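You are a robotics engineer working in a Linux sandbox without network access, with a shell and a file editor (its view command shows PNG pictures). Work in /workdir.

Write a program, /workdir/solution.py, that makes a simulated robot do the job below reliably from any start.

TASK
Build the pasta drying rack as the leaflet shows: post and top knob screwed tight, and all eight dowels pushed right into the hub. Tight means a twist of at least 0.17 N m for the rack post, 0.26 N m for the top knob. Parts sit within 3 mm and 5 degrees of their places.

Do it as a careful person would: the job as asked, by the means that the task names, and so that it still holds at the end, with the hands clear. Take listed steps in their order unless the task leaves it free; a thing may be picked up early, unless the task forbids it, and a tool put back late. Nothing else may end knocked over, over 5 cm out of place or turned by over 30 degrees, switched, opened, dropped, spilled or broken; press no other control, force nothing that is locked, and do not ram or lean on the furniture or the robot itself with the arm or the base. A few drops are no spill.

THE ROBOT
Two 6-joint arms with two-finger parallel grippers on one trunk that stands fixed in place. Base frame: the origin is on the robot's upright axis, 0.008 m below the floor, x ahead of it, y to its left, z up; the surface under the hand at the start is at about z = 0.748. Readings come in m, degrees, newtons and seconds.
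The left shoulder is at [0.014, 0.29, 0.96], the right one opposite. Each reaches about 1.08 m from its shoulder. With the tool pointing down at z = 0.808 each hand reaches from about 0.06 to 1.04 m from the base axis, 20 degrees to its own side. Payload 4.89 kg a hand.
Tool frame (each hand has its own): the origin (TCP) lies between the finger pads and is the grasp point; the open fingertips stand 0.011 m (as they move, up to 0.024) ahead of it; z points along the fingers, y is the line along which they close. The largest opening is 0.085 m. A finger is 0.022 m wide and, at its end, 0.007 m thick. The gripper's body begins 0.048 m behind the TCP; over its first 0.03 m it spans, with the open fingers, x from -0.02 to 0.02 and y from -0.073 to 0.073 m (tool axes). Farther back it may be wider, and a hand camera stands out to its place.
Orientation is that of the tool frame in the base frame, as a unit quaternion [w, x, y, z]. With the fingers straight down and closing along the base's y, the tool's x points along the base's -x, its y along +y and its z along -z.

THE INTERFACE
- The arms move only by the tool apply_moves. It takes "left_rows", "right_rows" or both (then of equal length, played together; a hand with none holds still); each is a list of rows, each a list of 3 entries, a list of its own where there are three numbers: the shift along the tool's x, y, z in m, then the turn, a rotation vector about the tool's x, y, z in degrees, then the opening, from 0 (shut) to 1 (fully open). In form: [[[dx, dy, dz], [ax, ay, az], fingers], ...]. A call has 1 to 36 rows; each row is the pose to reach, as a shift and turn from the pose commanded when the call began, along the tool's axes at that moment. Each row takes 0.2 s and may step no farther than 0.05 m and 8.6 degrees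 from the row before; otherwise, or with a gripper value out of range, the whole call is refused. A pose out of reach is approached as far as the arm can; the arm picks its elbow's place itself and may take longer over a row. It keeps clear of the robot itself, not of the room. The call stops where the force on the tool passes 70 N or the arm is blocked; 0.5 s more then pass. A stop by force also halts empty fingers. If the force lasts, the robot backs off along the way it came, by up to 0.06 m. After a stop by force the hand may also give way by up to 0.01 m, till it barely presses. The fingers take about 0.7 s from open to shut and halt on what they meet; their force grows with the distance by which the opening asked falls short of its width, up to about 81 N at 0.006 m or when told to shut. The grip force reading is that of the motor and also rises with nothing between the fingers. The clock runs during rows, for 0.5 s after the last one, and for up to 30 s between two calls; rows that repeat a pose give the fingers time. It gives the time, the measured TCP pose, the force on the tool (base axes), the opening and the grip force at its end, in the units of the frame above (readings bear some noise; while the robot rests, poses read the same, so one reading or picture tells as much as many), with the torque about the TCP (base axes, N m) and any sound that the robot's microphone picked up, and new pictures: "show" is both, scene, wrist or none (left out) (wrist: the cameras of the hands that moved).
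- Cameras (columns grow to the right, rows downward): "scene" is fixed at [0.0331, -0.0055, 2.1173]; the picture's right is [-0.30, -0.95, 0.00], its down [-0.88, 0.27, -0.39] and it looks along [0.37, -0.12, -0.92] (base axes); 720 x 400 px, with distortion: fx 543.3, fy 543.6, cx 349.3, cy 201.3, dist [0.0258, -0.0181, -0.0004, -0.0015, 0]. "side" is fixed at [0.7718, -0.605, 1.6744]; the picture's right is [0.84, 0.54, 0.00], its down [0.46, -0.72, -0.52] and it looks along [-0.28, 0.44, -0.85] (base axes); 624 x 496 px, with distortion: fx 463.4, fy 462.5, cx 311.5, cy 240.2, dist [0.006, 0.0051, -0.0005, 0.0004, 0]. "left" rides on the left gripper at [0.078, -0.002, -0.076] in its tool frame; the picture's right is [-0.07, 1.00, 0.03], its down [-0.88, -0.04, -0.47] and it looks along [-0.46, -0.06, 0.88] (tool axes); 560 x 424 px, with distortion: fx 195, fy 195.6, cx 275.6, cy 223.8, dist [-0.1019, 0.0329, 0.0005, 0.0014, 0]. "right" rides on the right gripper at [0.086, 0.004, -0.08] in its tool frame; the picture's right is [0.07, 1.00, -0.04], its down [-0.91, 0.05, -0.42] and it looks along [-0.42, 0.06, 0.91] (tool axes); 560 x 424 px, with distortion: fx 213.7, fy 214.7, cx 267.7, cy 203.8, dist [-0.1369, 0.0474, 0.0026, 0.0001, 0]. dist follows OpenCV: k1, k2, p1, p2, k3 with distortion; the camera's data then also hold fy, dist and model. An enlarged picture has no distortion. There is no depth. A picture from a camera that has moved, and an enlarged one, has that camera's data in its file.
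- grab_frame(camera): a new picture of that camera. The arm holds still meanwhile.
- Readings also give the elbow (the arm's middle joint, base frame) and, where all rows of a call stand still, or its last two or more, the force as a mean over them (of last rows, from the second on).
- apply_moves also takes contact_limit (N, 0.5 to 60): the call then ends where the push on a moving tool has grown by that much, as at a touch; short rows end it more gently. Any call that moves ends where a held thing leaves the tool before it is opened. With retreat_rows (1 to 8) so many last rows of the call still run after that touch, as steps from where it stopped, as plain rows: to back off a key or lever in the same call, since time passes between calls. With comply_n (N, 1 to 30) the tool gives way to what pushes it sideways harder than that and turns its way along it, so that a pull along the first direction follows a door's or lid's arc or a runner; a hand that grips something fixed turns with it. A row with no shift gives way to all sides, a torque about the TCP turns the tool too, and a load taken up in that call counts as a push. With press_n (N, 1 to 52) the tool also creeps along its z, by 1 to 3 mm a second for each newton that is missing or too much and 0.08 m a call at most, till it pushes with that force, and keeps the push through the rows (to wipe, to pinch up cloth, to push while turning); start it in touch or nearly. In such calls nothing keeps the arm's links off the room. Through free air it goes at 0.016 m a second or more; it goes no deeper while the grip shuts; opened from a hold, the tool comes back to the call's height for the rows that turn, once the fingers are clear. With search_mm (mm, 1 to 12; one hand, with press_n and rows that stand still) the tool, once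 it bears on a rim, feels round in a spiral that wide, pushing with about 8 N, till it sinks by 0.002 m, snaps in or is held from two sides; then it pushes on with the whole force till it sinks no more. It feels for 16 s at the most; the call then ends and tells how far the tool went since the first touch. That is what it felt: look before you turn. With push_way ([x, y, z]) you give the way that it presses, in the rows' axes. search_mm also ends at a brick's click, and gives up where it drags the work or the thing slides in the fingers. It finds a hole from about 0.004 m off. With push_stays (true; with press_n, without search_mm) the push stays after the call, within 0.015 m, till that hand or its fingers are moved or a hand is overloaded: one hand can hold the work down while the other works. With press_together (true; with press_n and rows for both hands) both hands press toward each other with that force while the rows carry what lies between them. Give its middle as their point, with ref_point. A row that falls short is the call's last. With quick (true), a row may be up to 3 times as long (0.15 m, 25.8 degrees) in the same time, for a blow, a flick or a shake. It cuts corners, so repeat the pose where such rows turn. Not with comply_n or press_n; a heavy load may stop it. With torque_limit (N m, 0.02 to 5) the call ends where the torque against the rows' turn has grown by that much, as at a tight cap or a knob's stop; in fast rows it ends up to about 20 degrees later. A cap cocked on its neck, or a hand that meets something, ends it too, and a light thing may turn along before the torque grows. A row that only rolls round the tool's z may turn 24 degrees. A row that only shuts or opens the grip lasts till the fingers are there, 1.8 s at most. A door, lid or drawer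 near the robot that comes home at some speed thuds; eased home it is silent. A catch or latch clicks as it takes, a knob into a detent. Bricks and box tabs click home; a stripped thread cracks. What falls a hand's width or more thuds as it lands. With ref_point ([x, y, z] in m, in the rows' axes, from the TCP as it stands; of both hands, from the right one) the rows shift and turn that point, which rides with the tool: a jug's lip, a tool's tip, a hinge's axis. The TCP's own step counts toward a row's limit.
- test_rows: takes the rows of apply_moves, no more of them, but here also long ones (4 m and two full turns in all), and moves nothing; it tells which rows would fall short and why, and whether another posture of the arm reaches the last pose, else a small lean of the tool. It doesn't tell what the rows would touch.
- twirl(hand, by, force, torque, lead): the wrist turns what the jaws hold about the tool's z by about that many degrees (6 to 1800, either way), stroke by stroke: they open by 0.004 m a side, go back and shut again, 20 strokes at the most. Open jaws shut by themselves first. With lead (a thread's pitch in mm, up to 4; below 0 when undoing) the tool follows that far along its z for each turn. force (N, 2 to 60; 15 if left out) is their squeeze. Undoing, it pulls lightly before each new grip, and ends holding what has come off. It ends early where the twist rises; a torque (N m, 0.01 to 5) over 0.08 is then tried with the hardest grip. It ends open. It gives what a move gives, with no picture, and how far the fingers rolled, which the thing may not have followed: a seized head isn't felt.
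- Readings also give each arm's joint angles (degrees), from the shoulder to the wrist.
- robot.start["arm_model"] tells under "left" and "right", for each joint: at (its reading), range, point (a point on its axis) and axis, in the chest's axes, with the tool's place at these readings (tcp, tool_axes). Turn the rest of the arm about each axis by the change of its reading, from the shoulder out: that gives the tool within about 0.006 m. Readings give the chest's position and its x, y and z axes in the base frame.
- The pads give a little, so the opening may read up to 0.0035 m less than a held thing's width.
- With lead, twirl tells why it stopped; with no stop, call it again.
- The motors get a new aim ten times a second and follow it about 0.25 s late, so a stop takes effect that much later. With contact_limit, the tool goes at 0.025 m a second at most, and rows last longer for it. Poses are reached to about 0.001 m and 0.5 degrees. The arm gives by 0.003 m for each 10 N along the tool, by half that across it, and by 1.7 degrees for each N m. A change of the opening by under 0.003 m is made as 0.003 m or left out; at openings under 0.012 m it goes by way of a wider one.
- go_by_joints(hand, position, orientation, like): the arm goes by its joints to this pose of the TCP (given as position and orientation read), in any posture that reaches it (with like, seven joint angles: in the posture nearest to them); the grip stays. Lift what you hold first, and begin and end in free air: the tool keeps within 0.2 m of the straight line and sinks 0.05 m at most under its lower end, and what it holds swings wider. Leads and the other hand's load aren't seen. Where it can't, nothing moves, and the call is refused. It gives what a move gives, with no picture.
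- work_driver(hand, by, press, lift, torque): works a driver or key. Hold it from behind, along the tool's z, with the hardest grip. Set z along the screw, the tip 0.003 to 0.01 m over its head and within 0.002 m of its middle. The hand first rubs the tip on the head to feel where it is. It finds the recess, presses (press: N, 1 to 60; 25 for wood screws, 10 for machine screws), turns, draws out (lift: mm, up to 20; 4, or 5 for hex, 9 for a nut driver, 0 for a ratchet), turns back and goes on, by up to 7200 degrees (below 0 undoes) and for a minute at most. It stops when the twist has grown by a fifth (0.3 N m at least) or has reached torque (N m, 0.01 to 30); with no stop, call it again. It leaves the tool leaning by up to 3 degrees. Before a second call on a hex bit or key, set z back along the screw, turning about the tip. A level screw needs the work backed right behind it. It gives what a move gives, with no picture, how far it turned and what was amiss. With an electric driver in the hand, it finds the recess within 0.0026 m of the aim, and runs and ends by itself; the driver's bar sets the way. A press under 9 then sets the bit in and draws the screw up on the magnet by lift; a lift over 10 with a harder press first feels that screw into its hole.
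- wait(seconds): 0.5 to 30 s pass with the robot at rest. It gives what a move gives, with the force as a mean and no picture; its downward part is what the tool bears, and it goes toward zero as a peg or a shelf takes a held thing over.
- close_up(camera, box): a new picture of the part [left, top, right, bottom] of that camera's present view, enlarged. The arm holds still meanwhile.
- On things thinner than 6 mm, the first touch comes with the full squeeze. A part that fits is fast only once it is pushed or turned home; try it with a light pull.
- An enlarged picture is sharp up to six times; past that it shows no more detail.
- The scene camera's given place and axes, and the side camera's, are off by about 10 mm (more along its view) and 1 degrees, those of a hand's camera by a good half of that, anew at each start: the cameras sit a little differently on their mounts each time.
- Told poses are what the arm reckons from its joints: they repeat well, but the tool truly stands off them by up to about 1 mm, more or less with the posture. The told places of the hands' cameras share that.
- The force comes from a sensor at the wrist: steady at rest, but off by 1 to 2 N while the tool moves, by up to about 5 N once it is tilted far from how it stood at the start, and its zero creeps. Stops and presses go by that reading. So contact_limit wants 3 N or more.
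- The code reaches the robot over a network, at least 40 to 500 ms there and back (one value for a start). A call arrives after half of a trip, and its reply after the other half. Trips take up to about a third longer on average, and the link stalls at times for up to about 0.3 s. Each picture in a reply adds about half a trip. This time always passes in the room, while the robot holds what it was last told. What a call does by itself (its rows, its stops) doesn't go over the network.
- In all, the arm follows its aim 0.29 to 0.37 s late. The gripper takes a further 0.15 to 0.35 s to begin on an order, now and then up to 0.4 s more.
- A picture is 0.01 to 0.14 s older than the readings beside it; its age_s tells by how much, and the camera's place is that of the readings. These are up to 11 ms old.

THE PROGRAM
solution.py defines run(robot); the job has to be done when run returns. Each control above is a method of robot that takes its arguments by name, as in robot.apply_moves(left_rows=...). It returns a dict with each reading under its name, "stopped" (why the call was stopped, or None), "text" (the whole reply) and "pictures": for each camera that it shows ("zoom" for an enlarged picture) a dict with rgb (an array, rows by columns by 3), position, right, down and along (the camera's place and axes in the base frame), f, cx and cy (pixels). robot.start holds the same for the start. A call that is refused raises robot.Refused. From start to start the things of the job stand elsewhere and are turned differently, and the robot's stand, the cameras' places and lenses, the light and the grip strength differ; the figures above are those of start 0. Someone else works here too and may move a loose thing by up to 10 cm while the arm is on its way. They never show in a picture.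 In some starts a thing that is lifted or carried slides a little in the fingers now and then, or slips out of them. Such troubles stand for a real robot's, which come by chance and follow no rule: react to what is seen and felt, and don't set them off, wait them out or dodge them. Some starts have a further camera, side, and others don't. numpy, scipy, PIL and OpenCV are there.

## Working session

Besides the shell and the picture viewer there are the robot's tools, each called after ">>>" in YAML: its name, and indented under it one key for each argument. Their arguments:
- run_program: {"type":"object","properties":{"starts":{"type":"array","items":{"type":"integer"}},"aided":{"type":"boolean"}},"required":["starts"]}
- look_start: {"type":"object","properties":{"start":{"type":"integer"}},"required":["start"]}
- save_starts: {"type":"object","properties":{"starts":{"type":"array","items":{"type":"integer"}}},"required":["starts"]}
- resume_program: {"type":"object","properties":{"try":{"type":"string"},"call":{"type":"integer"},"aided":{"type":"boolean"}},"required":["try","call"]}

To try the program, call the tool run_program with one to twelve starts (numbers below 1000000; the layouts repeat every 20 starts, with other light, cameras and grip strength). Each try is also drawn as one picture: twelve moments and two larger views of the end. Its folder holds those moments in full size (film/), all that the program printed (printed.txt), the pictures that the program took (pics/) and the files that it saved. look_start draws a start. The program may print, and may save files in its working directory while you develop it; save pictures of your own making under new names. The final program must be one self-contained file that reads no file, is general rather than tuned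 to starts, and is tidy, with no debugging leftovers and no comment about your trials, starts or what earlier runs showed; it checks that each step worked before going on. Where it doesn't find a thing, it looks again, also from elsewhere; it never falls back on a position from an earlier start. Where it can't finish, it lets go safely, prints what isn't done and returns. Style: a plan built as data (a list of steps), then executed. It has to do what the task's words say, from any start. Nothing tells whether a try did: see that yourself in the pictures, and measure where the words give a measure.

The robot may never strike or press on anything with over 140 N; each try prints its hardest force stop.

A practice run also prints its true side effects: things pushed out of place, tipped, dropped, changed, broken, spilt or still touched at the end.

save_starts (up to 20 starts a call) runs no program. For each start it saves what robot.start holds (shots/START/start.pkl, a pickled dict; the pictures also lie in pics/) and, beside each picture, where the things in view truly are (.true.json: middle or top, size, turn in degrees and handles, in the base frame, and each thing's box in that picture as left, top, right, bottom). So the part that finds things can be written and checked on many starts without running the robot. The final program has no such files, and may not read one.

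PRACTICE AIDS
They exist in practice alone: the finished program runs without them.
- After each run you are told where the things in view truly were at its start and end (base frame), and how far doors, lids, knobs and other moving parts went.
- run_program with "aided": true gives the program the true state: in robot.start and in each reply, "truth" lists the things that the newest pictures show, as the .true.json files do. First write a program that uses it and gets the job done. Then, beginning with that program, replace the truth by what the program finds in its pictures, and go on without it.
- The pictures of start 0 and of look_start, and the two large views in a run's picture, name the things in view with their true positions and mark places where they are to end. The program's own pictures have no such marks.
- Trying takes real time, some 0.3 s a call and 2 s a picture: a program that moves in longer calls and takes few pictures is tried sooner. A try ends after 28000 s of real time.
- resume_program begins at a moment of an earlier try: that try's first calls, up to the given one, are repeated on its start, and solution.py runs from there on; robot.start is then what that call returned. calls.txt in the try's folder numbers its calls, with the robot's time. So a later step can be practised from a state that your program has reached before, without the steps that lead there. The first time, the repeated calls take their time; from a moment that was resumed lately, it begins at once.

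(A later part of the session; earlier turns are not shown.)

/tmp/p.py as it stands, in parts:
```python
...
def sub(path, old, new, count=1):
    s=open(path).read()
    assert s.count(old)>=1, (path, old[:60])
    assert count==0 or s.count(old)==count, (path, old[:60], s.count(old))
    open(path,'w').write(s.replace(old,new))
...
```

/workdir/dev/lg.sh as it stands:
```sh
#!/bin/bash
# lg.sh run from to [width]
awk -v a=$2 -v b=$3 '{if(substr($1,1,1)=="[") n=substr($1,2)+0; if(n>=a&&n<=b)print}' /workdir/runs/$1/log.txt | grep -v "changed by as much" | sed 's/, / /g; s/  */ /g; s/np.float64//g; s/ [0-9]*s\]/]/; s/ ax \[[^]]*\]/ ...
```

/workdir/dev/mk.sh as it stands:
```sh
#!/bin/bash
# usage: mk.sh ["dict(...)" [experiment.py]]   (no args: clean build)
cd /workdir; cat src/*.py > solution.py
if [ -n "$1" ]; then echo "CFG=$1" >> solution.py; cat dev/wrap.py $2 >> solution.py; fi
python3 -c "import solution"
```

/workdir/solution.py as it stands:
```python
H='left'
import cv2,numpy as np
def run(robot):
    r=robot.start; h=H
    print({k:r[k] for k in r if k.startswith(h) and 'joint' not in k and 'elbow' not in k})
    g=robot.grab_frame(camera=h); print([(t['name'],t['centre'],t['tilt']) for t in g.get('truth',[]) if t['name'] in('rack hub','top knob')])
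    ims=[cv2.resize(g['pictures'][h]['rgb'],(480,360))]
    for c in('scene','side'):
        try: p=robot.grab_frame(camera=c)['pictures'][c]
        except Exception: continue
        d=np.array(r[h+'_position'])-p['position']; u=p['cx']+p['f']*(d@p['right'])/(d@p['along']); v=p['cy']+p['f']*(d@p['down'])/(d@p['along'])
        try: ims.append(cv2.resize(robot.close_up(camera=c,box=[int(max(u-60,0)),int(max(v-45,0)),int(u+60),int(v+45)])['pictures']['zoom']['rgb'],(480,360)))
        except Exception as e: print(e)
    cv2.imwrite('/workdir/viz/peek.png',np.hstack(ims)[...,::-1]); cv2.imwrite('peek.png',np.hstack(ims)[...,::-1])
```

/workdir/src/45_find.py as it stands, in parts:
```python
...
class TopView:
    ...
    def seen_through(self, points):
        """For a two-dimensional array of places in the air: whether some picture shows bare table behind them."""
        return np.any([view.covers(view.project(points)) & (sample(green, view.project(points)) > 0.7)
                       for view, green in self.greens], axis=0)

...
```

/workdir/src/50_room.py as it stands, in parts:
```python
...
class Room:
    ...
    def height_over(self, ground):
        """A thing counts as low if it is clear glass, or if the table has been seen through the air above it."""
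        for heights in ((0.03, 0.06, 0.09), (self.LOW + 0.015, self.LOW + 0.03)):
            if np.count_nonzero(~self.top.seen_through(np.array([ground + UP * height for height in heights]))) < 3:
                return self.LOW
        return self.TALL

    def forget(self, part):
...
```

```bash
cd /workdir; cat dev/p.py; cat > dev/t.py <<'E'
from p import *
sub('50_room','''        for heights in ((0.03, 0.06, 0.09), (self.LOW + 0.015, self.LOW + 0.03)):
            if np.count_nonzero(~self.top.seen_through(np.array([ground + UP * height for height in heights]))) < 3:
                return self.LOW
        return self.TALL
''','''        body, air = (~self.top.seen_through(np.array([ground + UP * height for height in heights]))
                     for heights in ((0.04, 0.06), (self.LOW + 0.015, self.LOW + 0.03)))
        return self.LOW if body.mean() < 0.1 or air.sum() < 3 else self.TALL
''')
E
python3 dev/t.py; dev/mk.sh "dict(fails=8)"; cat dev/sum.py
```

```text
import re
def sub(path, old, new, count=1):
    s=open(path).read()
    assert s.count(old)>=1, (path, old[:60])
    assert count==0 or s.count(old)==count, (path, old[:60], s.count(old))
    open(path,'w').write(s.replace(old,new))
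def between(path, a, b, new):
    s=open(path).read()
    i=s.index(a); k=s.index(b,i+1) if b else len(s)
    open(path,'w').write(s[:i]+new+s[k:])
import sys,re,glob
for d in sorted(glob.glob(f'/workdir/runs/{sys.argv[1]}*')):
    L=open(d+'/log.txt').read().split('\n'); g=lambda k:[l for l in L if k in l]
    num=lambda l:l[1:].split()[0]
    out=d.split('start')[1]+' s'+''.join(re.findall(r' s (\d\.\d\d)',' '.join(g('calibrated')))[-1:])
    out+=' turned '+','.join(l.split()[-1].split('.')[0] for l in g('screw_down t'))+' T '+','.join(l.split()[-1][:4] for l in g('] tighten'))
    P=[re.search(r'pushed (\S+) of (\S+) sliding (\d+) home (\w)',l).groups()+(num(l),) for l in g('pushed')]
    out+=' fr '+'/'.join(map(str,(min(int(p[2]) for p in P),max(int(p[2]) for p in P)))) if P else ''
    out+=' nothome '+' '.join(f'{p[4]}:{p[0]}/{p[1]}' for p in P if p[3]=='F')+f' n{len(P)}'
    c=[float(l.split('cost ')[1].split()[0]) for l in g('grasp cost')]; out+=f' maxcost {max(c,default=0):.1f}'
    out+=' routes '+' '.join(num(l)+':'+l.split('crowding ')[1].split()[0] for l in g('  route') if num(l) not in '012' and float(l.split('crowding ')[1].split()[0])>2)
    S={}
    for l in g(' sup '):
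        m=re.search(r'\] (locate|load|rack) (?:left |right )?(\w+) .* sup (\S+)',l)
        if m: S.setdefault(m[1][:3]+m[2][0],[]).append(float(m[3]))
    out+=' sup '+' '.join(f'{k}{min(v):.2f}' for k,v in S.items() if min(v)<0.72)
    print(out)
    D=g('DOWELS')
    if D and len(sys.argv)>2:
        v=eval(D[-1].split('DOWELS')[1]); print('    out',[x[1] for x in v],'dz',[x[2] for x in v])
    for l in g('note'):
        if 'changed by as much' not in l: print('    ',l[:170])Traceback (most recent call last):
  File "/workdir/dev/t.py", line 2, in <module>
    sub('50_room','''        for heights in ((0.03, 0.06, 0.09), (self.LOW + 0.015, self.LOW + 0.03)):
    ~~~^^^^^^^^^^^^^^^^^^^^^^^^^^^^^^^^^^^^^^^^^^^^^^^^^^^^^^^^^^^^^^^^^^^^^^^^^^^^^^^^^^^^^^^^^^^^^^^
                if np.count_nonzero(~self.top.seen_through(np.array([ground + UP * height for height in heights]))) < 3:
                ^^^^^^^^^^^^^^^^^^^^^^^^^^^^^^^^^^^^^^^^^^^^^^^^^^^^^^^^^^^^^^^^^^^^^^^^^^^^^^^^^^^^^^^^^^^^^^^^^^^^^^^^
    ...<4 lines>...
            return self.LOW if body.mean() < 0.1 or air.sum() < 3 else self.TALL
            ^^^^^^^^^^^^^^^^^^^^^^^^^^^^^^^^^^^^^^^^^^^^^^^^^^^^^^^^^^^^^^^^^^^^
    ''')
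    ^^^^
  File "/workdir/dev/p.py", line 3, in sub
    s=open(path).read()
      ~~~~^^^^^^
FileNotFoundError: [Errno 2] No such file or directory: '50_room'
```

```bash
cd /workdir; sed -i "s#'50_room'#'src/50_room.py'#" dev/t.py; python3 dev/t.py; grep -n "body, air" -A3 src/50_room.py; dev/mk.sh "dict(fails=8)"
```

```text
31:        body, air = (~self.top.seen_through(np.array([ground + UP * height for height in heights]))
32-                     for heights in ((0.04, 0.06), (self.LOW + 0.015, self.LOW + 0.03)))
33-        return self.LOW if body.mean() < 0.1 or air.sum() < 3 else self.TALL
34-
```

>>> run_program:
  starts: [110,103,106,108,109,111,112,114]
  aided: true

```text
start 110: the program ran to its end; ended at 1076 s after 655 calls; force stops 0; side effects: none; picture: runs/028_start110/film.png
truly, at the start (base frame, m): marble foot middle [0.795, -0.014, 0.751], turned 5.0 degrees; rack hub middle [0.652, 0.093, 0.755], turned -123.0 degrees; drying dowel middle [0.663, 0.409, 0.759], turned -109.0 degrees; drying dowel middle [0.652, 0.37, 0.759], turned -109.0 degrees; drying dowel middle [0.642, 0.331, 0.759], turned -109.0 degrees; drying dowel middle [0.624, 0.294, 0.759], turned -109.0 degrees; drying dowel middle [0.862, -0.264, 0.759], turned -92.0 degrees; drying dowel middle [0.863, -0.303, 0.759], turned -92.0 degrees; drying dowel middle [0.856, -0.345, 0.759], turned -92.0 degrees; drying dowel middle [0.857, -0.385, 0.759], turned -92.0 degrees; rack post middle [0.591, -0.063, 0.767], turned -163.0 degrees; top knob middle [0.767, -0.178, 0.752], turned -80.0 degrees; dowel cradle middle [0.646, 0.35, 0.747], turned -109.0 degrees; tumbler middle [0.64, -0.296, 0.782], turned 93.0 degrees; leaflet middle [0.986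, 0.213, 0.879], turned -85.0 degrees; dowel cradle middle [0.86, -0.324, 0.747], turned -92.0 degrees
truly, at the end (base frame, m): marble foot middle [0.796, -0.013, 0.751], turned 3.0 degrees; rack hub middle [0.796, -0.013, 0.984], turned 140.0 degrees; drying dowel middle [0.738, -0.082, 0.976], turned -40.0 degrees; drying dowel middle [0.727, 0.045, 0.976], turned -130.0 degrees; drying dowel middle [0.866, -0.071, 0.976], turned 50.0 degrees; drying dowel middle [0.854, 0.057, 0.975], turned 141.0 degrees; drying dowel middle [0.887, -0.006, 0.975], turned 94.0 degrees; drying dowel middle [0.789, 0.077, 0.975], turned -175.0 degrees; drying dowel middle [0.803, -0.103, 0.976], turned 4.0 degrees; drying dowel middle [0.706, -0.02, 0.976], turned 94.0 degrees; rack post middle [0.796, -0.013, 0.884], turned -130.0 degrees; top knob middle [0.796, -0.013, 1.019], turned 67.0 degrees
The rack is built.

start 103: the program ran to its end; ended at 1740 s after 1133 calls; force stops 0; side effects: none; picture: runs/028_start103/film.png
truly, at the start (base frame, m): marble foot middle [0.682, 0.086, 0.755], turned 96.0 degrees; rack hub middle [0.654, 0.261, 0.759], turned -96.0 degrees; drying dowel middle [0.606, 0.478, 0.763], turned -97.0 degrees; drying dowel middle [0.603, 0.435, 0.763], turned -97.0 degrees; drying dowel middle [0.601, 0.393, 0.763], turned -97.0 degrees; drying dowel middle [0.589, 0.351, 0.763], turned -97.0 degrees; drying dowel middle [0.524, -0.193, 0.763], turned -65.0 degrees; drying dowel middle [0.544, -0.229, 0.763], turned -65.0 degrees; drying dowel middle [0.557, -0.272, 0.763], turned -65.0 degrees; drying dowel middle [0.577, -0.308, 0.763], turned -65.0 degrees; rack post middle [0.496, 0.044, 0.771], turned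 -146.0 degrees; top knob middle [0.659, -0.141, 0.756], turned -59.0 degrees; dowel cradle middle [0.551, -0.251, 0.75], turned -65.0 degrees; chilli oil bottle middle [0.475, -0.469, 0.839], turned 80.0 degrees; dowel cradle middle [0.601, 0.414, 0.75], turned -97.0 degrees; post cradle middle [0.482, 0.064, 0.754], turned 34.0 degrees
truly, at the end (base frame, m): marble foot middle [0.687, 0.086, 0.755], turned 92.0 degrees; rack hub middle [0.687, 0.086, 0.999], turned 39.0 degrees; drying dowel middle [0.628, 0.161, 0.992], turned -142.0 degrees; drying dowel middle [0.593, 0.097, 0.99], turned -97.0 degrees; drying dowel middle [0.675, -0.009, 0.99], turned -8.0 degrees; drying dowel middle [0.699, 0.18, 0.991], turned 173.0 degrees; drying dowel middle [0.747, 0.011, 0.992], turned 38.0 degrees; drying dowel middle [0.782, 0.076, 0.991], turned 84.0 degrees; drying dowel middle [0.762, 0.146, 0.992], turned 129.0 degrees; drying dowel middle [0.612, 0.027, 0.992], turned 128.0 degrees; rack post middle [0.687, 0.086, 0.894], turned 3.0 degrees; top knob middle [0.687, 0.086, 1.036], turned -3.0 degrees; chilli oil bottle middle [0.475, -0.469, 0.839], turned 80.0 degrees
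Trying to push dowel 1 into the hub: the dowel does not find its hole
Trying to push dowel 1 into the hub: the dowel does not find its hole
Trying to push dowel 4 into the hub: the dowel cannot be lined up with its hole
The rack is built.

start 106: the program ran to its end; ended at 1148 s after 594 calls; force stops 0; side effects: none; picture: runs/028_start106/film.png
truly, at the start (base frame, m): marble foot middle [0.564, 0.118, 0.755], turned -164.0 degrees; rack hub middle [0.6, 0.281, 0.758], turned -9.0 degrees; drying dowel middle [0.519, 0.585, 0.762], turned -104.0 degrees; drying dowel middle [0.512, 0.545, 0.762], turned -104.0 degrees; drying dowel middle [0.505, 0.504, 0.762], turned -104.0 degrees; drying dowel middle [0.489, 0.466, 0.762], turned -104.0 degrees; drying dowel middle [0.641, -0.123, 0.762], turned -110.0 degrees; drying dowel middle [0.63, -0.162, 0.762], turned -110.0 degrees; drying dowel middle [0.611, -0.2, 0.762], turned -110.0 degrees; drying dowel middle [0.599, -0.239, 0.762], turned -110.0 degrees; rack post middle [0.364, 0.173, 0.771], turned -12.0 degrees; top knob middle [0.635, -0.046, 0.756], turned -89.0 degrees; dowel cradle middle [0.621, -0.181, 0.75], turned -110.0 degrees; leaflet middle [0.747, 0.509, 0.88], turned -80.0 degrees; dowel cradle middle [0.507, 0.524, 0.75], turned -104.0 degrees; chilli oil bottle middle [0.804, 0.09, 0.84], turned -86.0 degrees
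truly, at the end (base frame, m): marble foot middle [0.565, 0.118, 0.755], turned -179.0 degrees; rack hub middle [0.565, 0.118, 0.99], turned -142.0 degrees; drying dowel middle [0.509, 0.19, 0.983], turned -142.0 degrees; drying dowel middle [0.637, 0.173, 0.982], turned 128.0 degrees; drying dowel middle [0.621, 0.045, 0.983], turned 38.0 degrees; drying dowel middle [0.492, 0.062, 0.982], turned -52.0 degrees; drying dowel middle [0.577, 0.21, 0.982], turned -7.0 degrees; drying dowel middle [0.474, 0.129, 0.981], turned 83.0 degrees; drying dowel middle [0.553, 0.027, 0.981], turned 172.0 degrees; drying dowel middle [0.656, 0.106, 0.981], turned -97.0 degrees; rack post middle [0.565, 0.118, 0.889], turned -123.0 degrees; top knob middle [0.565, 0.118, 1.025], turned -118.0 degrees
The rack is built.

start 108: the program ran to its end; ended at 1250 s after 747 calls; force stops 0; side effects: none; picture: runs/028_start108/film.png
truly, at the start (base frame, m): marble foot middle [0.643, -0.164, 0.748], turned -179.0 degrees; rack hub middle [0.691, 0.064, 0.752], turned -98.0 degrees; drying dowel middle [0.555, 0.212, 0.756], turned -118.0 degrees; drying dowel middle [0.537, 0.173, 0.756], turned -118.0 degrees; drying dowel middle [0.52, 0.133, 0.756], turned -118.0 degrees; drying dowel middle [0.495, 0.099, 0.756], turned -118.0 degrees; drying dowel middle [0.482, -0.336, 0.756], turned -124.0 degrees; drying dowel middle [0.461, -0.373, 0.756], turned -124.0 degrees; drying dowel middle [0.431, -0.406, 0.756], turned -124.0 degrees; drying dowel middle [0.41, -0.442, 0.756], turned -124.0 degrees; rack post middle [0.471, -0.102, 0.765], turned -11.0 degrees; top knob middle [0.723, -0.287, 0.749], turned 59.0 degrees; dowel cradle middle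 [0.446, -0.39, 0.744], turned -124.0 degrees; dowel cradle middle [0.527, 0.153, 0.744], turned -118.0 degrees; post cradle middle [0.477, -0.078, 0.747], turned -11.0 degrees; leaflet middle [0.906, 0.094, 0.859], turned -86.0 degrees
truly, at the end (base frame, m): marble foot middle [0.648, -0.164, 0.748], turned 178.0 degrees; rack hub middle [0.648, -0.164, 0.993], turned -11.0 degrees; drying dowel middle [0.57, -0.218, 0.984], turned 124.0 degrees; drying dowel middle [0.595, -0.085, 0.986], turned -145.0 degrees; drying dowel middle [0.703, -0.243, 0.985], turned 35.0 degrees; drying dowel middle [0.727, -0.11, 0.985], turned 125.0 degrees; drying dowel middle [0.631, -0.258, 0.983], turned 169.0 degrees; drying dowel middle [0.742, -0.181, 0.984], turned -100.0 degrees; drying dowel middle [0.665, -0.071, 0.983], turned -11.0 degrees; drying dowel middle [0.555, -0.147, 0.984], turned 79.0 degrees; rack post middle [0.648, -0.164, 0.888], turned -44.0 degrees; top knob middle [0.648, -0.164, 1.03], turned -131.0 degrees
The rack is built.

start 109: the program ran to its end; ended at 1083 s after 639 calls; force stops 0; side effects: none; picture: runs/028_start109/film.png
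truly, at the start (base frame, m): marble foot middle [0.748, -0.065, 0.747], turned -76.0 degrees; rack hub middle [0.833, 0.143, 0.751], turned -101.0 degrees; drying dowel middle [0.689, 0.344, 0.755], turned -97.0 degrees; drying dowel middle [0.687, 0.303, 0.755], turned -97.0 degrees; drying dowel middle [0.684, 0.262, 0.755], turned -97.0 degrees; drying dowel middle [0.673, 0.222, 0.755], turned -97.0 degrees; drying dowel middle [0.551, -0.336, 0.755], turned -90.0 degrees; drying dowel middle [0.553, -0.376, 0.755], turned -90.0 degrees; drying dowel middle [0.547, -0.418, 0.755], turned -90.0 degrees; drying dowel middle [0.55, -0.46, 0.755], turned -90.0 degrees; rack post middle [0.518, -0.161, 0.763], turned 167.0 degrees; top knob middle [0.857, -0.259, 0.748], turned 135.0 degrees; dowel cradle middle [0.55, -0.397, 0.743], turned -90.0 degrees; post cradle middle [0.523, -0.138, 0.746], turned -13.0 degrees; dowel cradle middle [0.684, 0.282, 0.743], turned -97.0 degrees; tumbler middle [1.007, -0.301, 0.778], turned 105.0 degrees
truly, at the end (base frame, m): marble foot middle [0.748, -0.064, 0.747], turned -89.0 degrees; rack hub middle [0.748, -0.064, 0.983], turned -11.0 degrees; drying dowel middle [0.658, -0.047, 0.974], turned 79.0 degrees; drying dowel middle [0.766, 0.026, 0.974], turned -11.0 degrees; drying dowel middle [0.838, -0.082, 0.974], turned -101.0 degrees; drying dowel middle [0.731, -0.155, 0.973], turned -11.0 degrees; drying dowel middle [0.672, -0.115, 0.975], turned -56.0 degrees; drying dowel middle [0.696, 0.011, 0.974], turned -146.0 degrees; drying dowel middle [0.799, -0.14, 0.975], turned 34.0 degrees; drying dowel middle [0.824, -0.013, 0.975], turned 124.0 degrees; rack post middle [0.748, -0.064, 0.882], turned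 -56.0 degrees; top knob middle [0.748, -0.064, 1.018], turned 5.0 degrees; balsamic bottle middle [0.525, 0.454, 0.808], turned -179.0 degrees
Trying to start the top knob on its thread: the knob has moved
The rack is built.

start 111: the program ran to its end; ended at 412 s after 177 calls; force stops 0; side effects: rack post rest hangs over the edge; picture: runs/028_start111/film.png
truly, at the start (base frame, m): marble foot middle [0.601, 0.043, 0.754], turned -13.0 degrees; rack hub middle [0.605, 0.243, 0.758], turned -129.0 degrees; drying dowel middle [0.441, 0.465, 0.762], turned -114.0 degrees; drying dowel middle [0.427, 0.426, 0.762], turned -114.0 degrees; drying dowel middle [0.412, 0.387, 0.762], turned -114.0 degrees; drying dowel middle [0.39, 0.352, 0.762], turned -114.0 degrees; drying dowel middle [0.628, -0.14, 0.762], turned -88.0 degrees; drying dowel middle [0.633, -0.18, 0.762], turned -88.0 degrees; drying dowel middle [0.628, -0.223, 0.762], turned -88.0 degrees; drying dowel middle [0.632, -0.263, 0.762], turned -88.0 degrees; rack post middle [0.333, 0.032, 0.771], turned 26.0 degrees; top knob middle [0.647, -0.083, 0.755], turned 15.0 degrees; leaflet middle [0.815, 0.289, 0.881], turned -83.0 degrees; dowel cradle middle [0.63, -0.202, 0.75], turned -88.0 degrees; dowel cradle middle [0.418, 0.407, 0.75], turned -114.0 degrees; chilli oil bottle middle [0.85, -0.037, 0.84], turned -147.0 degrees
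truly, at the end (base frame, m): marble foot middle [0.273, 0.155, 0.819], turned -178.0 degrees; rack hub middle [0.607, 0.242, 0.758], turned -129.0 degrees; drying dowel middle [0.441, 0.465, 0.762], turned -114.0 degrees; drying dowel middle [0.427, 0.426, 0.762], turned -114.0 degrees; drying dowel middle [0.412, 0.387, 0.762], turned -114.0 degrees; drying dowel middle [0.39, 0.352, 0.762], turned -114.0 degrees; drying dowel middle [0.628, -0.14, 0.762], turned -88.0 degrees; drying dowel middle [0.633, -0.18, 0.762], turned -88.0 degrees; drying dowel middle [0.628, -0.223, 0.762], turned -88.0 degrees; drying dowel middle [0.632, -0.263, 0.762], turned -88.0 degrees; rack post middle [0.332, 0.033, 0.779], turned 94.0 degrees; top knob middle [0.45, -0.17, 0.755], turned 0.0 degrees
Trying to stand the post on the foot's stud: the foot is not seen where the rack should stand
Trying to stand the post on the foot's stud: the foot is not seen where the rack should stand
Trying to stand the post on the foot's stud: the post is not where it was seen
Trying to stand the post on the foot's stud: there is no clear way to take the post
Trying to stand the post on the foot's stud: the post is not where it was seen
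Trying to stand the post on the foot's stud: there is no clear way to take the post
Not done: stand the post on the foot's stud; screw the post tight; slide the hub onto the post; push dowel 1 into the hub; push dowel 2 into the hub; push dowel 3 into the hub; push dowel 4 into the hub; push dowel 5 into the hub; push dowel 6 into the hub; push dowel 7 into the hub; push dowel 8 into the hub; let go of the hub; start the top knob on its thread; screw the top knob tight; take the hands away

start 112: the program ran to its end; ended at 1500 s after 767 calls; force stops 0; side effects: none; picture: runs/028_start112/film.png
truly, at the start (base frame, m): marble foot middle [0.623, -0.215, 0.753], turned -111.0 degrees; rack hub middle [0.701, -0.023, 0.756], turned -84.0 degrees; drying dowel middle [0.477, 0.151, 0.76], turned -69.0 degrees; drying dowel middle [0.495, 0.114, 0.76], turned -69.0 degrees; drying dowel middle [0.513, 0.076, 0.76], turned -69.0 degrees; drying dowel middle [0.522, 0.035, 0.76], turned -69.0 degrees; drying dowel middle [0.435, -0.448, 0.76], turned -133.0 degrees; drying dowel middle [0.409, -0.48, 0.76], turned -133.0 degrees; drying dowel middle [0.376, -0.507, 0.76], turned -133.0 degrees; drying dowel middle [0.349, -0.539, 0.76], turned -133.0 degrees; rack post middle [0.437, -0.153, 0.769], turned 17.0 degrees; top knob middle [0.559, -0.349, 0.754], turned -59.0 degrees; dowel cradle middle [0.393, -0.493, 0.748], turned -133.0 degrees; spray bottle middle [0.713, 0.14, 0.872], turned 66.0 degrees; dowel cradle middle [0.502, 0.094, 0.748], turned -69.0 degrees; post cradle middle [0.431, -0.13, 0.752], turned 17.0 degrees
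truly, at the end (base frame, m): marble foot middle [0.625, -0.214, 0.753], turned -117.0 degrees; rack hub middle [0.624, -0.214, 0.99], turned 158.0 degrees; drying dowel middle [0.538, -0.179, 0.981], turned -112.0 degrees; drying dowel middle [0.59, -0.3, 0.982], turned -22.0 degrees; drying dowel middle [0.66, -0.128, 0.982], turned 158.0 degrees; drying dowel middle [0.71, -0.249, 0.982], turned 68.0 degrees; drying dowel middle [0.661, -0.299, 0.982], turned -157.0 degrees; drying dowel middle [0.71, -0.177, 0.982], turned -67.0 degrees; drying dowel middle [0.586, -0.125, 0.979], turned 21.0 degrees; drying dowel middle [0.539, -0.25, 0.983], turned 113.0 degrees; rack post middle [0.625, -0.214, 0.888], turned -152.0 degrees; top knob middle [0.625, -0.214, 1.026], turned 73.0 degrees
Trying to start the top knob on its thread: the knob has not caught the thread
Trying to start the top knob on its thread: the knob does not go onto the hub
The rack is built.

start 114: the program ran to its end; ended at 1112 s after 673 calls; force stops 0; side effects: none; picture: runs/028_start114/film.png
truly, at the start (base frame, m): marble foot middle [0.66, 0.137, 0.754], turned -74.0 degrees; rack hub middle [0.548, 0.339, 0.759], turned -47.0 degrees; drying dowel middle [0.627, 0.572, 0.763], turned -90.0 degrees; drying dowel middle [0.63, 0.528, 0.763], turned -90.0 degrees; drying dowel middle [0.633, 0.484, 0.763], turned -90.0 degrees; drying dowel middle [0.627, 0.44, 0.763], turned -90.0 degrees; drying dowel middle [0.58, -0.119, 0.763], turned -52.0 degrees; drying dowel middle [0.608, -0.15, 0.763], turned -52.0 degrees; drying dowel middle [0.632, -0.189, 0.763], turned -52.0 degrees; drying dowel middle [0.661, -0.221, 0.763], turned -52.0 degrees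; rack post middle [0.472, 0.173, 0.772], turned 3.0 degrees; top knob middle [0.732, -0.023, 0.756], turned 53.0 degrees; dowel cradle middle [0.63, 0.505, 0.75], turned -90.0 degrees; leaflet middle [0.928, 0.44, 0.864], turned -84.0 degrees; dowel cradle middle [0.62, -0.17, 0.75], turned -52.0 degrees; post cradle middle [0.472, 0.198, 0.753], turned 3.0 degrees
truly, at the end (base frame, m): marble foot middle [0.661, 0.137, 0.754], turned -76.0 degrees; rack hub middle [0.661, 0.138, 1.005], turned -36.0 degrees; drying dowel middle [0.582, 0.195, 0.997], turned -126.0 degrees; drying dowel middle [0.74, 0.081, 0.996], turned 54.0 degrees; drying dowel middle [0.604, 0.059, 0.996], turned 144.0 degrees; drying dowel middle [0.718, 0.217, 0.996], turned -35.0 degrees; drying dowel middle [0.757, 0.152, 0.996], turned 98.0 degrees; drying dowel middle [0.564, 0.123, 0.995], turned -81.0 degrees; drying dowel middle [0.645, 0.234, 0.995], turned -171.0 degrees; drying dowel middle [0.676, 0.041, 0.995], turned 9.0 degrees; rack post middle [0.661, 0.137, 0.898], turned 117.0 degrees; top knob middle [0.661, 0.137, 1.043], turned 109.0 degrees
Trying to start the top knob on its thread: the knob slipped out of the left hand
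The rack is built.
```

```bash
cd /workdir; python3 dev/sum.py 028; cut -c1-220 runs/028_start111/log.txt | head -80
```

```text
103 s0.99 turned 1480,2150 T 0.60,0.65 fr 0/46 nothome 201:6.5/24.0 217:5.8/23.9 233:6.0/23.9 250:7.7/24.1 267:7.6/24.0 327:8.4/24.1 345:5.3/23.6 367:5.7/23.6 389:8.1/24.1 404:5.4/23.8 464:6.3/24.2 592:37.7/23.9 981:7.5/23.5 1005:5.1/23.5 n25 maxcost 0.9 routes 271:2.41 408:2.29 722:2.19 sup load0.67 rack0.69
106 s0.95 turned 1230,2170 T 0.52,0.54 fr 19/38 nothome  n8 maxcost 0.8 routes  sup 
108 s0.99 turned 1500,1980 T 0.45,0.50 fr 0/38 nothome 292:28.5/23.9 359:29.6/24.2 490:29.3/23.6 597:4.9/24.4 625:30.1/23.9 n13 maxcost 0.9 routes  sup 
109 s0.95 turned 1500,2330 T 0.43,0.56 fr 12/22 nothome  n8 maxcost 0.8 routes  sup rach0.68
110 s0.94 turned 1520,2010 T 0.56,0.61 fr 21/31 nothome  n8 maxcost 5.3 routes 180:3.52 188:2.36 273:3.02 sup rack0.71
111 s0.96 turned  T  nothome  n0 maxcost 24.3 routes 104:3.49 108:3.03 sup 
     [74 165s]   note ['the right tool went since the first touch: [0.0004, 0.0009, -0.0001]']
112 s0.96 turned 1600,2390,2410 T 0.45,0.43,0.94 fr 1/23 nothome  n8 maxcost 1.0 routes  sup 
     [573 1097s]   note ['the right tool went since the first touch: [-0.0002, -0.0001, 0.0]']
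     [583 1127s]   note ['the right tool went since the first touch: [-0.0005, 0.0003, 0.0001]']
     [593 1157s]   note ['the right tool went since the first touch: [0.0054, -0.0055, -0.0017]']
114 s1.01 turned 1290,2490 T 0.60,0.75 fr 7/11 nothome  n8 maxcost 0.9 routes  sup 
     [140 266s]   note ['the left tool went since the first touch: [-0.0008, -0.0005, -0.0132]', 'stopped in row 2 (left hand): it sank and bears again, or is held from two si
     [509 808s]   note ['stopped in row 6 (left hand): the held thing left the tool; the commanded pose is now the measured one']
     [567 942s]   note ['the right tool went since the first touch: [0.0, -0.0001, 0.0]']
[0 0s] == STEP 0 find the parts real 0
[0 0s]   route left 3 crowding 24.25 ends [24.246  0.   ]
[2 3s]   route right 3 crowding 2.15 ends [2.154 0.   ]
[10 18s] spots {'hub': [(598, 236)], 'post': [(330, 24)], 'dowel': [(404, 374), (628, -226), (634, -182), (436, 450), (634, -264), (388, 336), (630, -142), (416, 414)], 'knob': [(648, -86)]}
[22 43s] calibrated left [10.458  4.315  1.275] s 0.9667 foot at [600  43 754] ax [0. 0. 1.] sup 0.99 err [-1.5  0.4 -0.3] true yaw -13.0 tilt 0
[35 64s] calibrated right [ 3.934 -6.402  3.042] s 0.9652 foot at [600  43 754] ax [0. 0. 1.] sup 0.98 err [-1.5  0.2  0.3] true yaw -13.0 tilt 0
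[35 64s] spots {'hub': [(604, 244)], 'post': [(332, 16)], 'dowel': [(630, -180), (626, -224), (626, -140), (630, -264), (388, 352), (410, 388), (438, 466), (424, 426)], 'knob': [(646, -82)]}
[35 64s] == STEP 1 put the top knob where the dowels will not overhang it real 83
[38 81s] locate knob at [647 -81 756] ax [-0.002 -0.001  1.   ] sup 1.00 err [-0.1  1.7  0.5] true yaw 15.0 tilt 0 1
[38 81s] grasp cost 0.08 right z [ 0.  0. -1.]
[44 91s] fetched right w 0.0343 in_hand [-0.334 -0.    31.753] [ 0.003  0.    -1.   ]
[46 99s]   note ["stopped in row 21 (right hand): the force on the tool changed by as much as was asked; the commanded pose now lies on the row's line, as far along as "]
[51 104s] locate knob at [ 449 -169  755] ax [-0.002 -0.001  1.   ] sup 0.95 err [-1.   1.1  0.4] true yaw 0.0 tilt 0 1
[51 104s] == STEP 2 stand the post on the foot's stud real 110
[56 114s] locate post at [336  23 760] ax [ 0.426 -0.904 -0.024] sup 0.98 err [  3.   -8.7 -10.9] true yaw 26.0 tilt 90 1
[56 114s] grasp cost 0.19 right z [-0.25  0.54 -0.81]
[65 133s] fetched right w 0.0288 in_hand [70.786  0.    57.956] [-0.818 -0.    -0.575]
[67 141s] load post at [542  -6 925] ax [0.005 0.008 1.   ] sup 1.00 err [ 0.8  1.9 12.7] true yaw 44.0 tilt 0 in_hand [71.208  0.707 56.013] [-0.822 -0.002 -0.57 ]
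[68 141s] rack right foot at [600  43 755] ax [ 0. -0.  1.] sup 1.00 err [-1.3  0.1  0.7] true yaw -13.0 tilt 0 yaw 0.0
[73 148s]   note ["stopped in row 4 (right hand): the force on the tool changed by as much as was asked; the commanded pose now lies on the row's line, as far along as t"]
[74 165s]   note ['the right tool went since the first touch: [0.0004, 0.0009, -0.0001]']
[77 168s] load post at [544  -6 925] ax [0.021 0.013 1.   ] sup 1.00 err [ 1.2  1.8 12.4] true yaw 45.0 tilt 1 in_hand [72.22   0.567 53.787] [-0.836 -0.002 -0.548]
[78 168s] PRINT Trying to stand the post on the foot's stud: the foot is not seen where the rack should stand
[81 181s]   note ["stopped in row 6 (right hand): the force on the tool changed by as much as was asked; the commanded pose now lies on the row's line, as far along as t"]
[92 202s] spots {'hub': [(602, 242)], 'post': [(336, 16)], 'dowel': [(624, -224), (628, -180), (386, 352), (624, -142), (628, -264), (408, 388), (438, 464), (422, 426)], 'knob': [(448, -170)]}
[92 202s] == STEP 2 stand the post on the foot's stud real 187
[98 220s] locate post at [330  35 779] ax [ 0.415 -0.863 -0.289] sup 0.96 err [-0.5  0.8 -0. ] true yaw 96.0 tilt 107 2
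[98 220s] grasp cost 8.82 left z [-0.3   0.62 -0.72]
[104 234s] fetched left w 0.0283 in_hand [77.558  0.    47.212] [-0.892 -0.    -0.453]
[104 234s]   route left 4 crowding 3.49 ends [0.   3.49]
[106 243s] load post at [663 437 924] ax [-0.004 -0.012  1.   ] sup 1.00 err [-0.5  0.1 -1.3] true yaw 7.0 tilt 1 in_hand [77.072 -0.105 48.846] [-0.886 -0.001 -0.463]
[107 243s] PRINT Trying to stand the post on the foot's stud: the foot is not seen where the rack should stand
[108 247s]   route left 4 crowding 3.03 ends [3.03  0.033]
[110 261s]   note ["stopped in row 24 (left hand): the force on the tool changed by as much as was asked; the commanded pose now lies on the row's line, as far along as t"]
[121 280s] spots {'hub': [(602, 248)], 'post': [(392, 346)], 'dowel': [(410, 386), (438, 464), (624, -224), (632, -264), (628, -182), (626, -142), (422, 426), (386, 350)], 'knob': [(448, -174)]}
[121 280s] == STEP 2 stand the post on the foot's stud real 246
[127 296s] PRINT Trying to stand the post on the foot's stud: the post is not where it was seen
[138 316s] spots {'hub': [(604, 238)], 'post': [(332, 16)], 'dowel': [(630, -180), (626, -140), (410, 386), (630, -264), (388, 350), (624, -224), (438, 464), (424, 424)], 'knob': [(448, -170)]}
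[138 316s] == STEP 2 stand the post on the foot's stud real 272
[144 334s] locate post at [332  34 779] ax [ 0.416 -0.862 -0.289] sup 0.96 err [-0.4  1.2 -0.1] true yaw 94.0 tilt 107 2
[144 334s] grasp cost 24.29 left z [-0.3   0.62 -0.72]
[144 334s] PRINT Trying to stand the post on the foot's stud: there is no clear way to take the post
[155 354s] spots {'hub': [(604, 242)], 'post': [(616, -138)], 'dowel': [(408, 388), (624, -224), (630, -180), (628, -264), (388, 352), (440, 464), (424, 426), (626, -140)], 'knob': [(448, -172)]}
[155 354s] == STEP 2 stand the post on the foot's stud real 300
[157 365s] PRINT Trying to stand the post on the foot's stud: the post is not where it was seen
[168 385s] spots {'hub': [(602, 240)], 'post': [(338, 14)], 'dowel': [(624, -224), (628, -180), (624, -140), (386, 352), (628, -264), (408, 388), (440, 464), (422, 426)], 'knob': [(448, -170)]}
[168 385s] == STEP 2 stand the post on the foot's stud real 322
[174 403s] locate post at [331  34 779] ax [ 0.415 -0.862 -0.291] sup 0.95 err [-0.6  1.2  0.2] true yaw 94.0 tilt 107 2
[174 403s] grasp cost 24.30 left z [-0.3   0.62 -0.72]
[174 403s] PRINT Trying to stand the post on the foot's stud: there is no clear way to take the post
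[177 412s] PRINT Not done: stand the post on the foot's stud; screw the post tight; slide the hub onto the post; push dowel 1 into the hub; push dowel 2 into the hub; push dowel 3 into the hub; push dowel 4 into the hub;
[177 412s] END real 335
```

View /workdir/runs/028_start111/film.png

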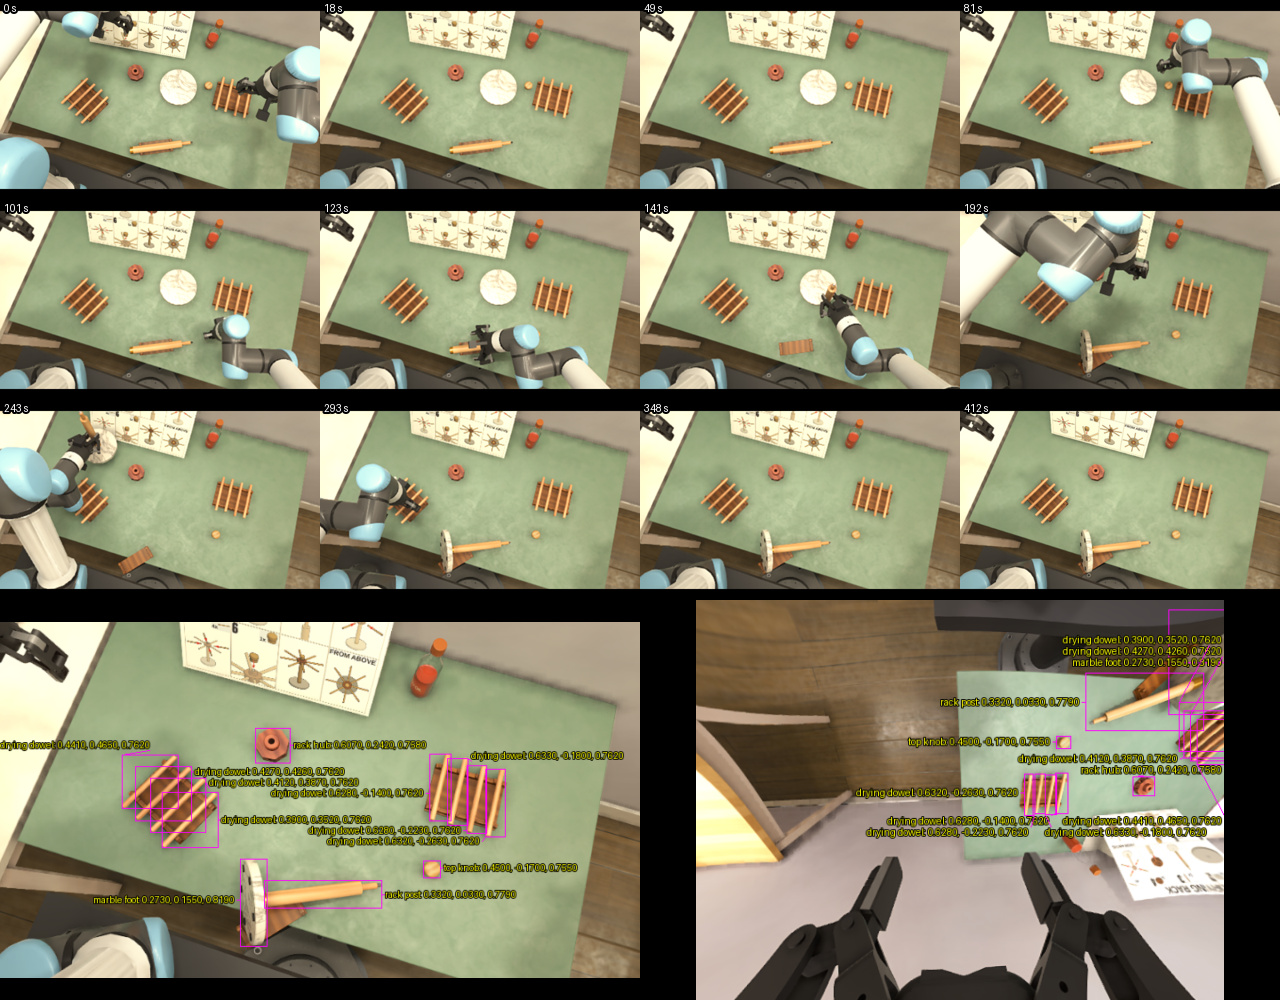

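```bash
cd /workdir; ls runs/028_start111/fits | head -20; cat > dev/mont.py <<'E'
import sys,cv2,numpy as np,glob
ims=[]
for a in sys.argv[1:]:
    for f in sorted(glob.glob(a)):
        im=cv2.resize(cv2.imread(f),(560,424)); cv2.putText(im,f.split('/')[-1],(3,415),0,.5,(255,255,255)); ims.append(im)
n=3 if len(ims)>4 else 2
while len(ims)%n: ims.append(ims[0]*0)
cv2.imwrite('/workdir/viz/a.png',np.vstack([np.hstack(ims[k:k+n]) for k in range(0,len(ims),n)]))
E
python3 dev/mont.py "runs/028_start111/fits/05[6-9]*" "runs/028_start111/fits/06*"
```

```text
022_calibrate.jpg
035_calibrate.jpg
038_locate.jpg
040_take.jpg
051_locate.jpg
056_locate.jpg
059_take.jpg
067_sight_load.jpg
068_sight_rack.jpg
077_sight_load.jpg
078_sight_rack.jpg
096_locate.jpg
098_locate.jpg
100_take.jpg
106_sight_load.jpg
107_sight_rack.jpg
125_locate.jpg
142_locate.jpg
144_locate.jpg
172_locate.jpg
```

View /workdir/viz/a.png

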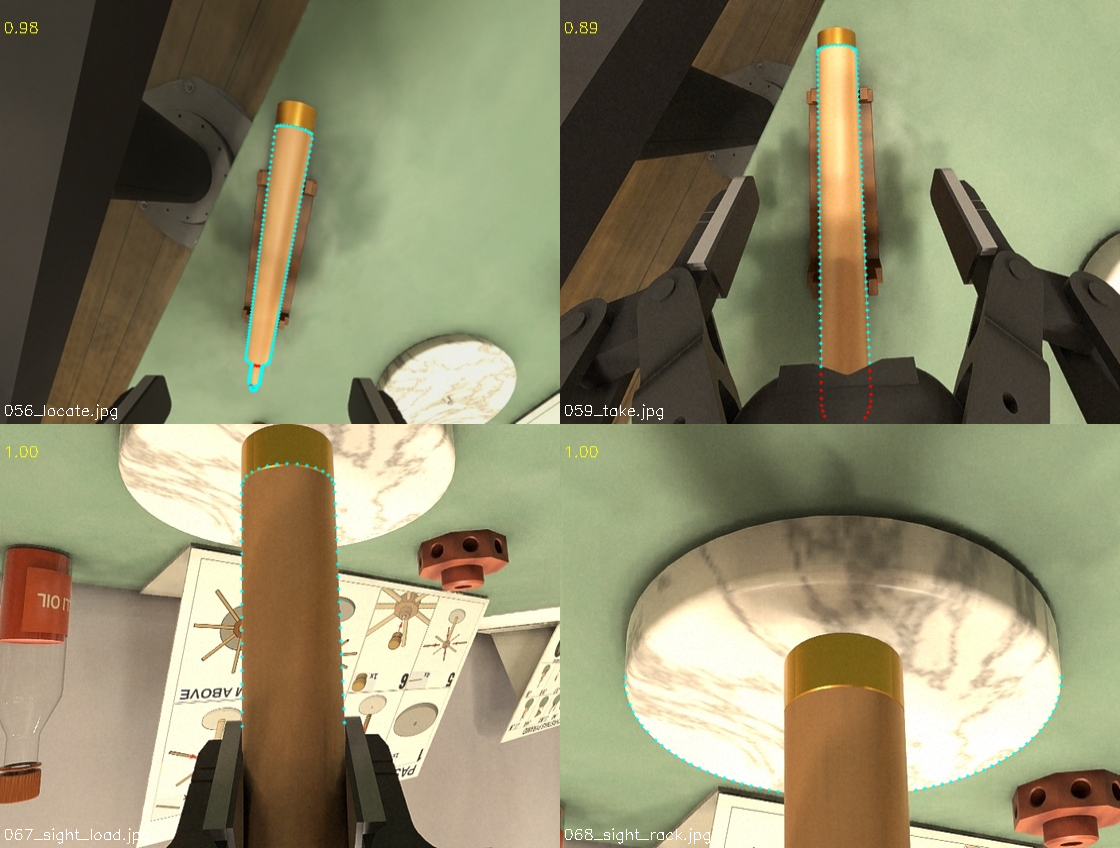

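```bash
cd /workdir; dev/lg.sh 028_start103 160 270 210; echo; dev/lg.sh 028_start108 255 300 210
```

```text
[162] rack left hub at [682 86 1000] sup 0.92 err [0.2 -0. 0.6] tilt 0 yaw -18.7
[163] rack right hub at [681 86 999] sup 0.90 err [-0.6 -0.1 -0.3] tilt 0 yaw -19.3
[163] team way -48 offset [0.836 0.065 0.855]
[170] rack right hub at [681 86 999] sup 0.87 err [-0.7 -0.1 -0.3] tilt 0 yaw -3.6
[173] locate dowel at [590 351 761] sup 1.00 err [0.8 -0. -2. ] tilt 90 1
[173] grasp cost 0.50 left z [-0.41 0.05 -0.91]
[181] fetched left w 0.012 in_hand [-89.555 0. 58.734] [0.906 0. -0.423]
[184] rack right hub at [681 86 999] sup 0.87 err [-0.7 -0. -0.3] tilt 0 yaw -3.6
[187] load dowel at [591 190 995] sup 0.85 err [-3.3 3.3 2.8] tilt 90 in_hand [-86.279 0.573 55.832] [0.896 -0.011 -0.444]
[190] load dowel at [593 187 992] sup 0.85 err [-2.4 2.4 2.8] tilt 91 in_hand [-86.687 0.551 55.686] [0.896 -0.01 -0.443]
[201] pushed 6.5 of 24.0 sliding 4 home False
[203] load dowel at [608 171 992] sup 0.76 err [-2.3 2.7 3.1] tilt 91 in_hand [-86.878 0.9 55.445] [0.901 -0.012 -0.435]
[205] rack right hub at [682 86 999] sup 0.88 err [-0.3 -0.4 -0.3] tilt 0 yaw -3.6
[208] load dowel at [594 187 992] sup 0.88 err [-2.4 3.2 2.8] tilt 92 in_hand [-87.137 0.683 54.551] [0.903 -0.011 -0.429]
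[217] pushed 5.8 of 23.9 sliding 2 home False
[219] load dowel at [608 170 992] sup 0.78 err [-1.7 1.9 2.5] tilt 91 in_hand [-87.616 1.149 55.563] [0.905 -0.011 -0.426]
[221] rack right hub at [682 86 999] sup 0.88 err [-0. -0.4 -0.3] tilt 0 yaw -3.5
[224] load dowel at [592 187 992] sup 0.84 err [-2. 2.8 3.2] tilt 92 in_hand [-87.386 0.585 54.045] [0.908 -0.008 -0.419]
[233] pushed 6.0 of 23.9 sliding 5 home False
[235] load dowel at [608 170 992] sup 0.80 err [-2.1 2.4 2.2] tilt 91 in_hand [-87.521 0.945 55.047] [0.906 -0.01 -0.423]
[237] rack right hub at [682 86 999] sup 0.88 err [-0.3 -0.4 -0.2] tilt 0 yaw -3.7
[240] load dowel at [594 187 991] sup 0.83 err [-1.3 2.1 1.9] tilt 92 in_hand [-88.399 0.836 54.654] [0.911 -0.01 -0.413]
[250] pushed 7.7 of 24.1 sliding 3 home False
[252] load dowel at [609 170 992] sup 0.78 err [-1.7 2.2 1.8] tilt 91 in_hand [-88.558 1.022 54.925] [0.911 -0.009 -0.413]
[254] rack right hub at [682 86 999] sup 0.88 err [-0.3 -0.3 -0.2] tilt 0 yaw -3.4
[257] load dowel at [592 187 991] sup 0.80 err [-1.7 1.9 2.1] tilt 91 in_hand [-88.396 0.698 54.252] [0.912 -0.009 -0.409]
[267] pushed 7.6 of 24.0 sliding 3 home False
[269] load dowel at [607 170 993] sup 0.83 err [-2.5 2.8 1.8] tilt 91 in_hand [-88.204 0.773 53.81 ] [0.912 -0.01 -0.41 ]
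[270] PRINT Trying to push dowel 1 into the hub: the dowel does not find its hole

[256] rack left hub at [645 -164 993] sup 0.90 err [0. -0. -0.3] tilt 0 yaw -138.9
[258] rack left hub at [645 -164 993] sup 0.89 err [0.4 0.1 -0.2] tilt 0 yaw -136.5
[261] locate dowel at [431 -406 755] sup 0.97 err [0.3 0.1 -0.8] tilt 90 1
[261] grasp cost 0.55 right z [-0.54 0.16 -0.82]
[269] fetched right w 0.012 in_hand [-81.987 0. 72.71 ] [0.84 0. -0.542]
[271] rack left hub at [645 -164 993] sup 0.90 err [0.3 -0. -0.2] tilt 0 yaw -136.5
[274] load dowel at [547 -257 986] sup 0.96 err [-0.2 0.2 0. ] tilt 90 in_hand [-82.168 -0.037 72.405] [0.843 0.002 -0.538]
[292] pushed 28.5 of 23.9 sliding 30 home False
[294] load dowel at [568 -236 986] sup 0.98 err [0.6 1. 0.4] tilt 89 in_hand [-70.043 -0.049 63.672] [0.847 0.002 -0.532]
[297] rack left hub at [645 -163 993] sup 0.91 err [0.3 0.5 -0.1] tilt 1 yaw -136.9
```

```bash
cd /workdir; python3 dev/mont.py "runs/028_start103/fits/17[3-9]*" "runs/028_start103/fits/18[7]*"  "runs/028_start103/fits/190*" runs/028_start103/pics/18[6]_*.png runs/028_start103/pics/189_*.png; ls runs/028_start103/pics | grep "^18"
```

```text
185_side.json
185_side.png
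188_zoom.json
188_zoom.png
```

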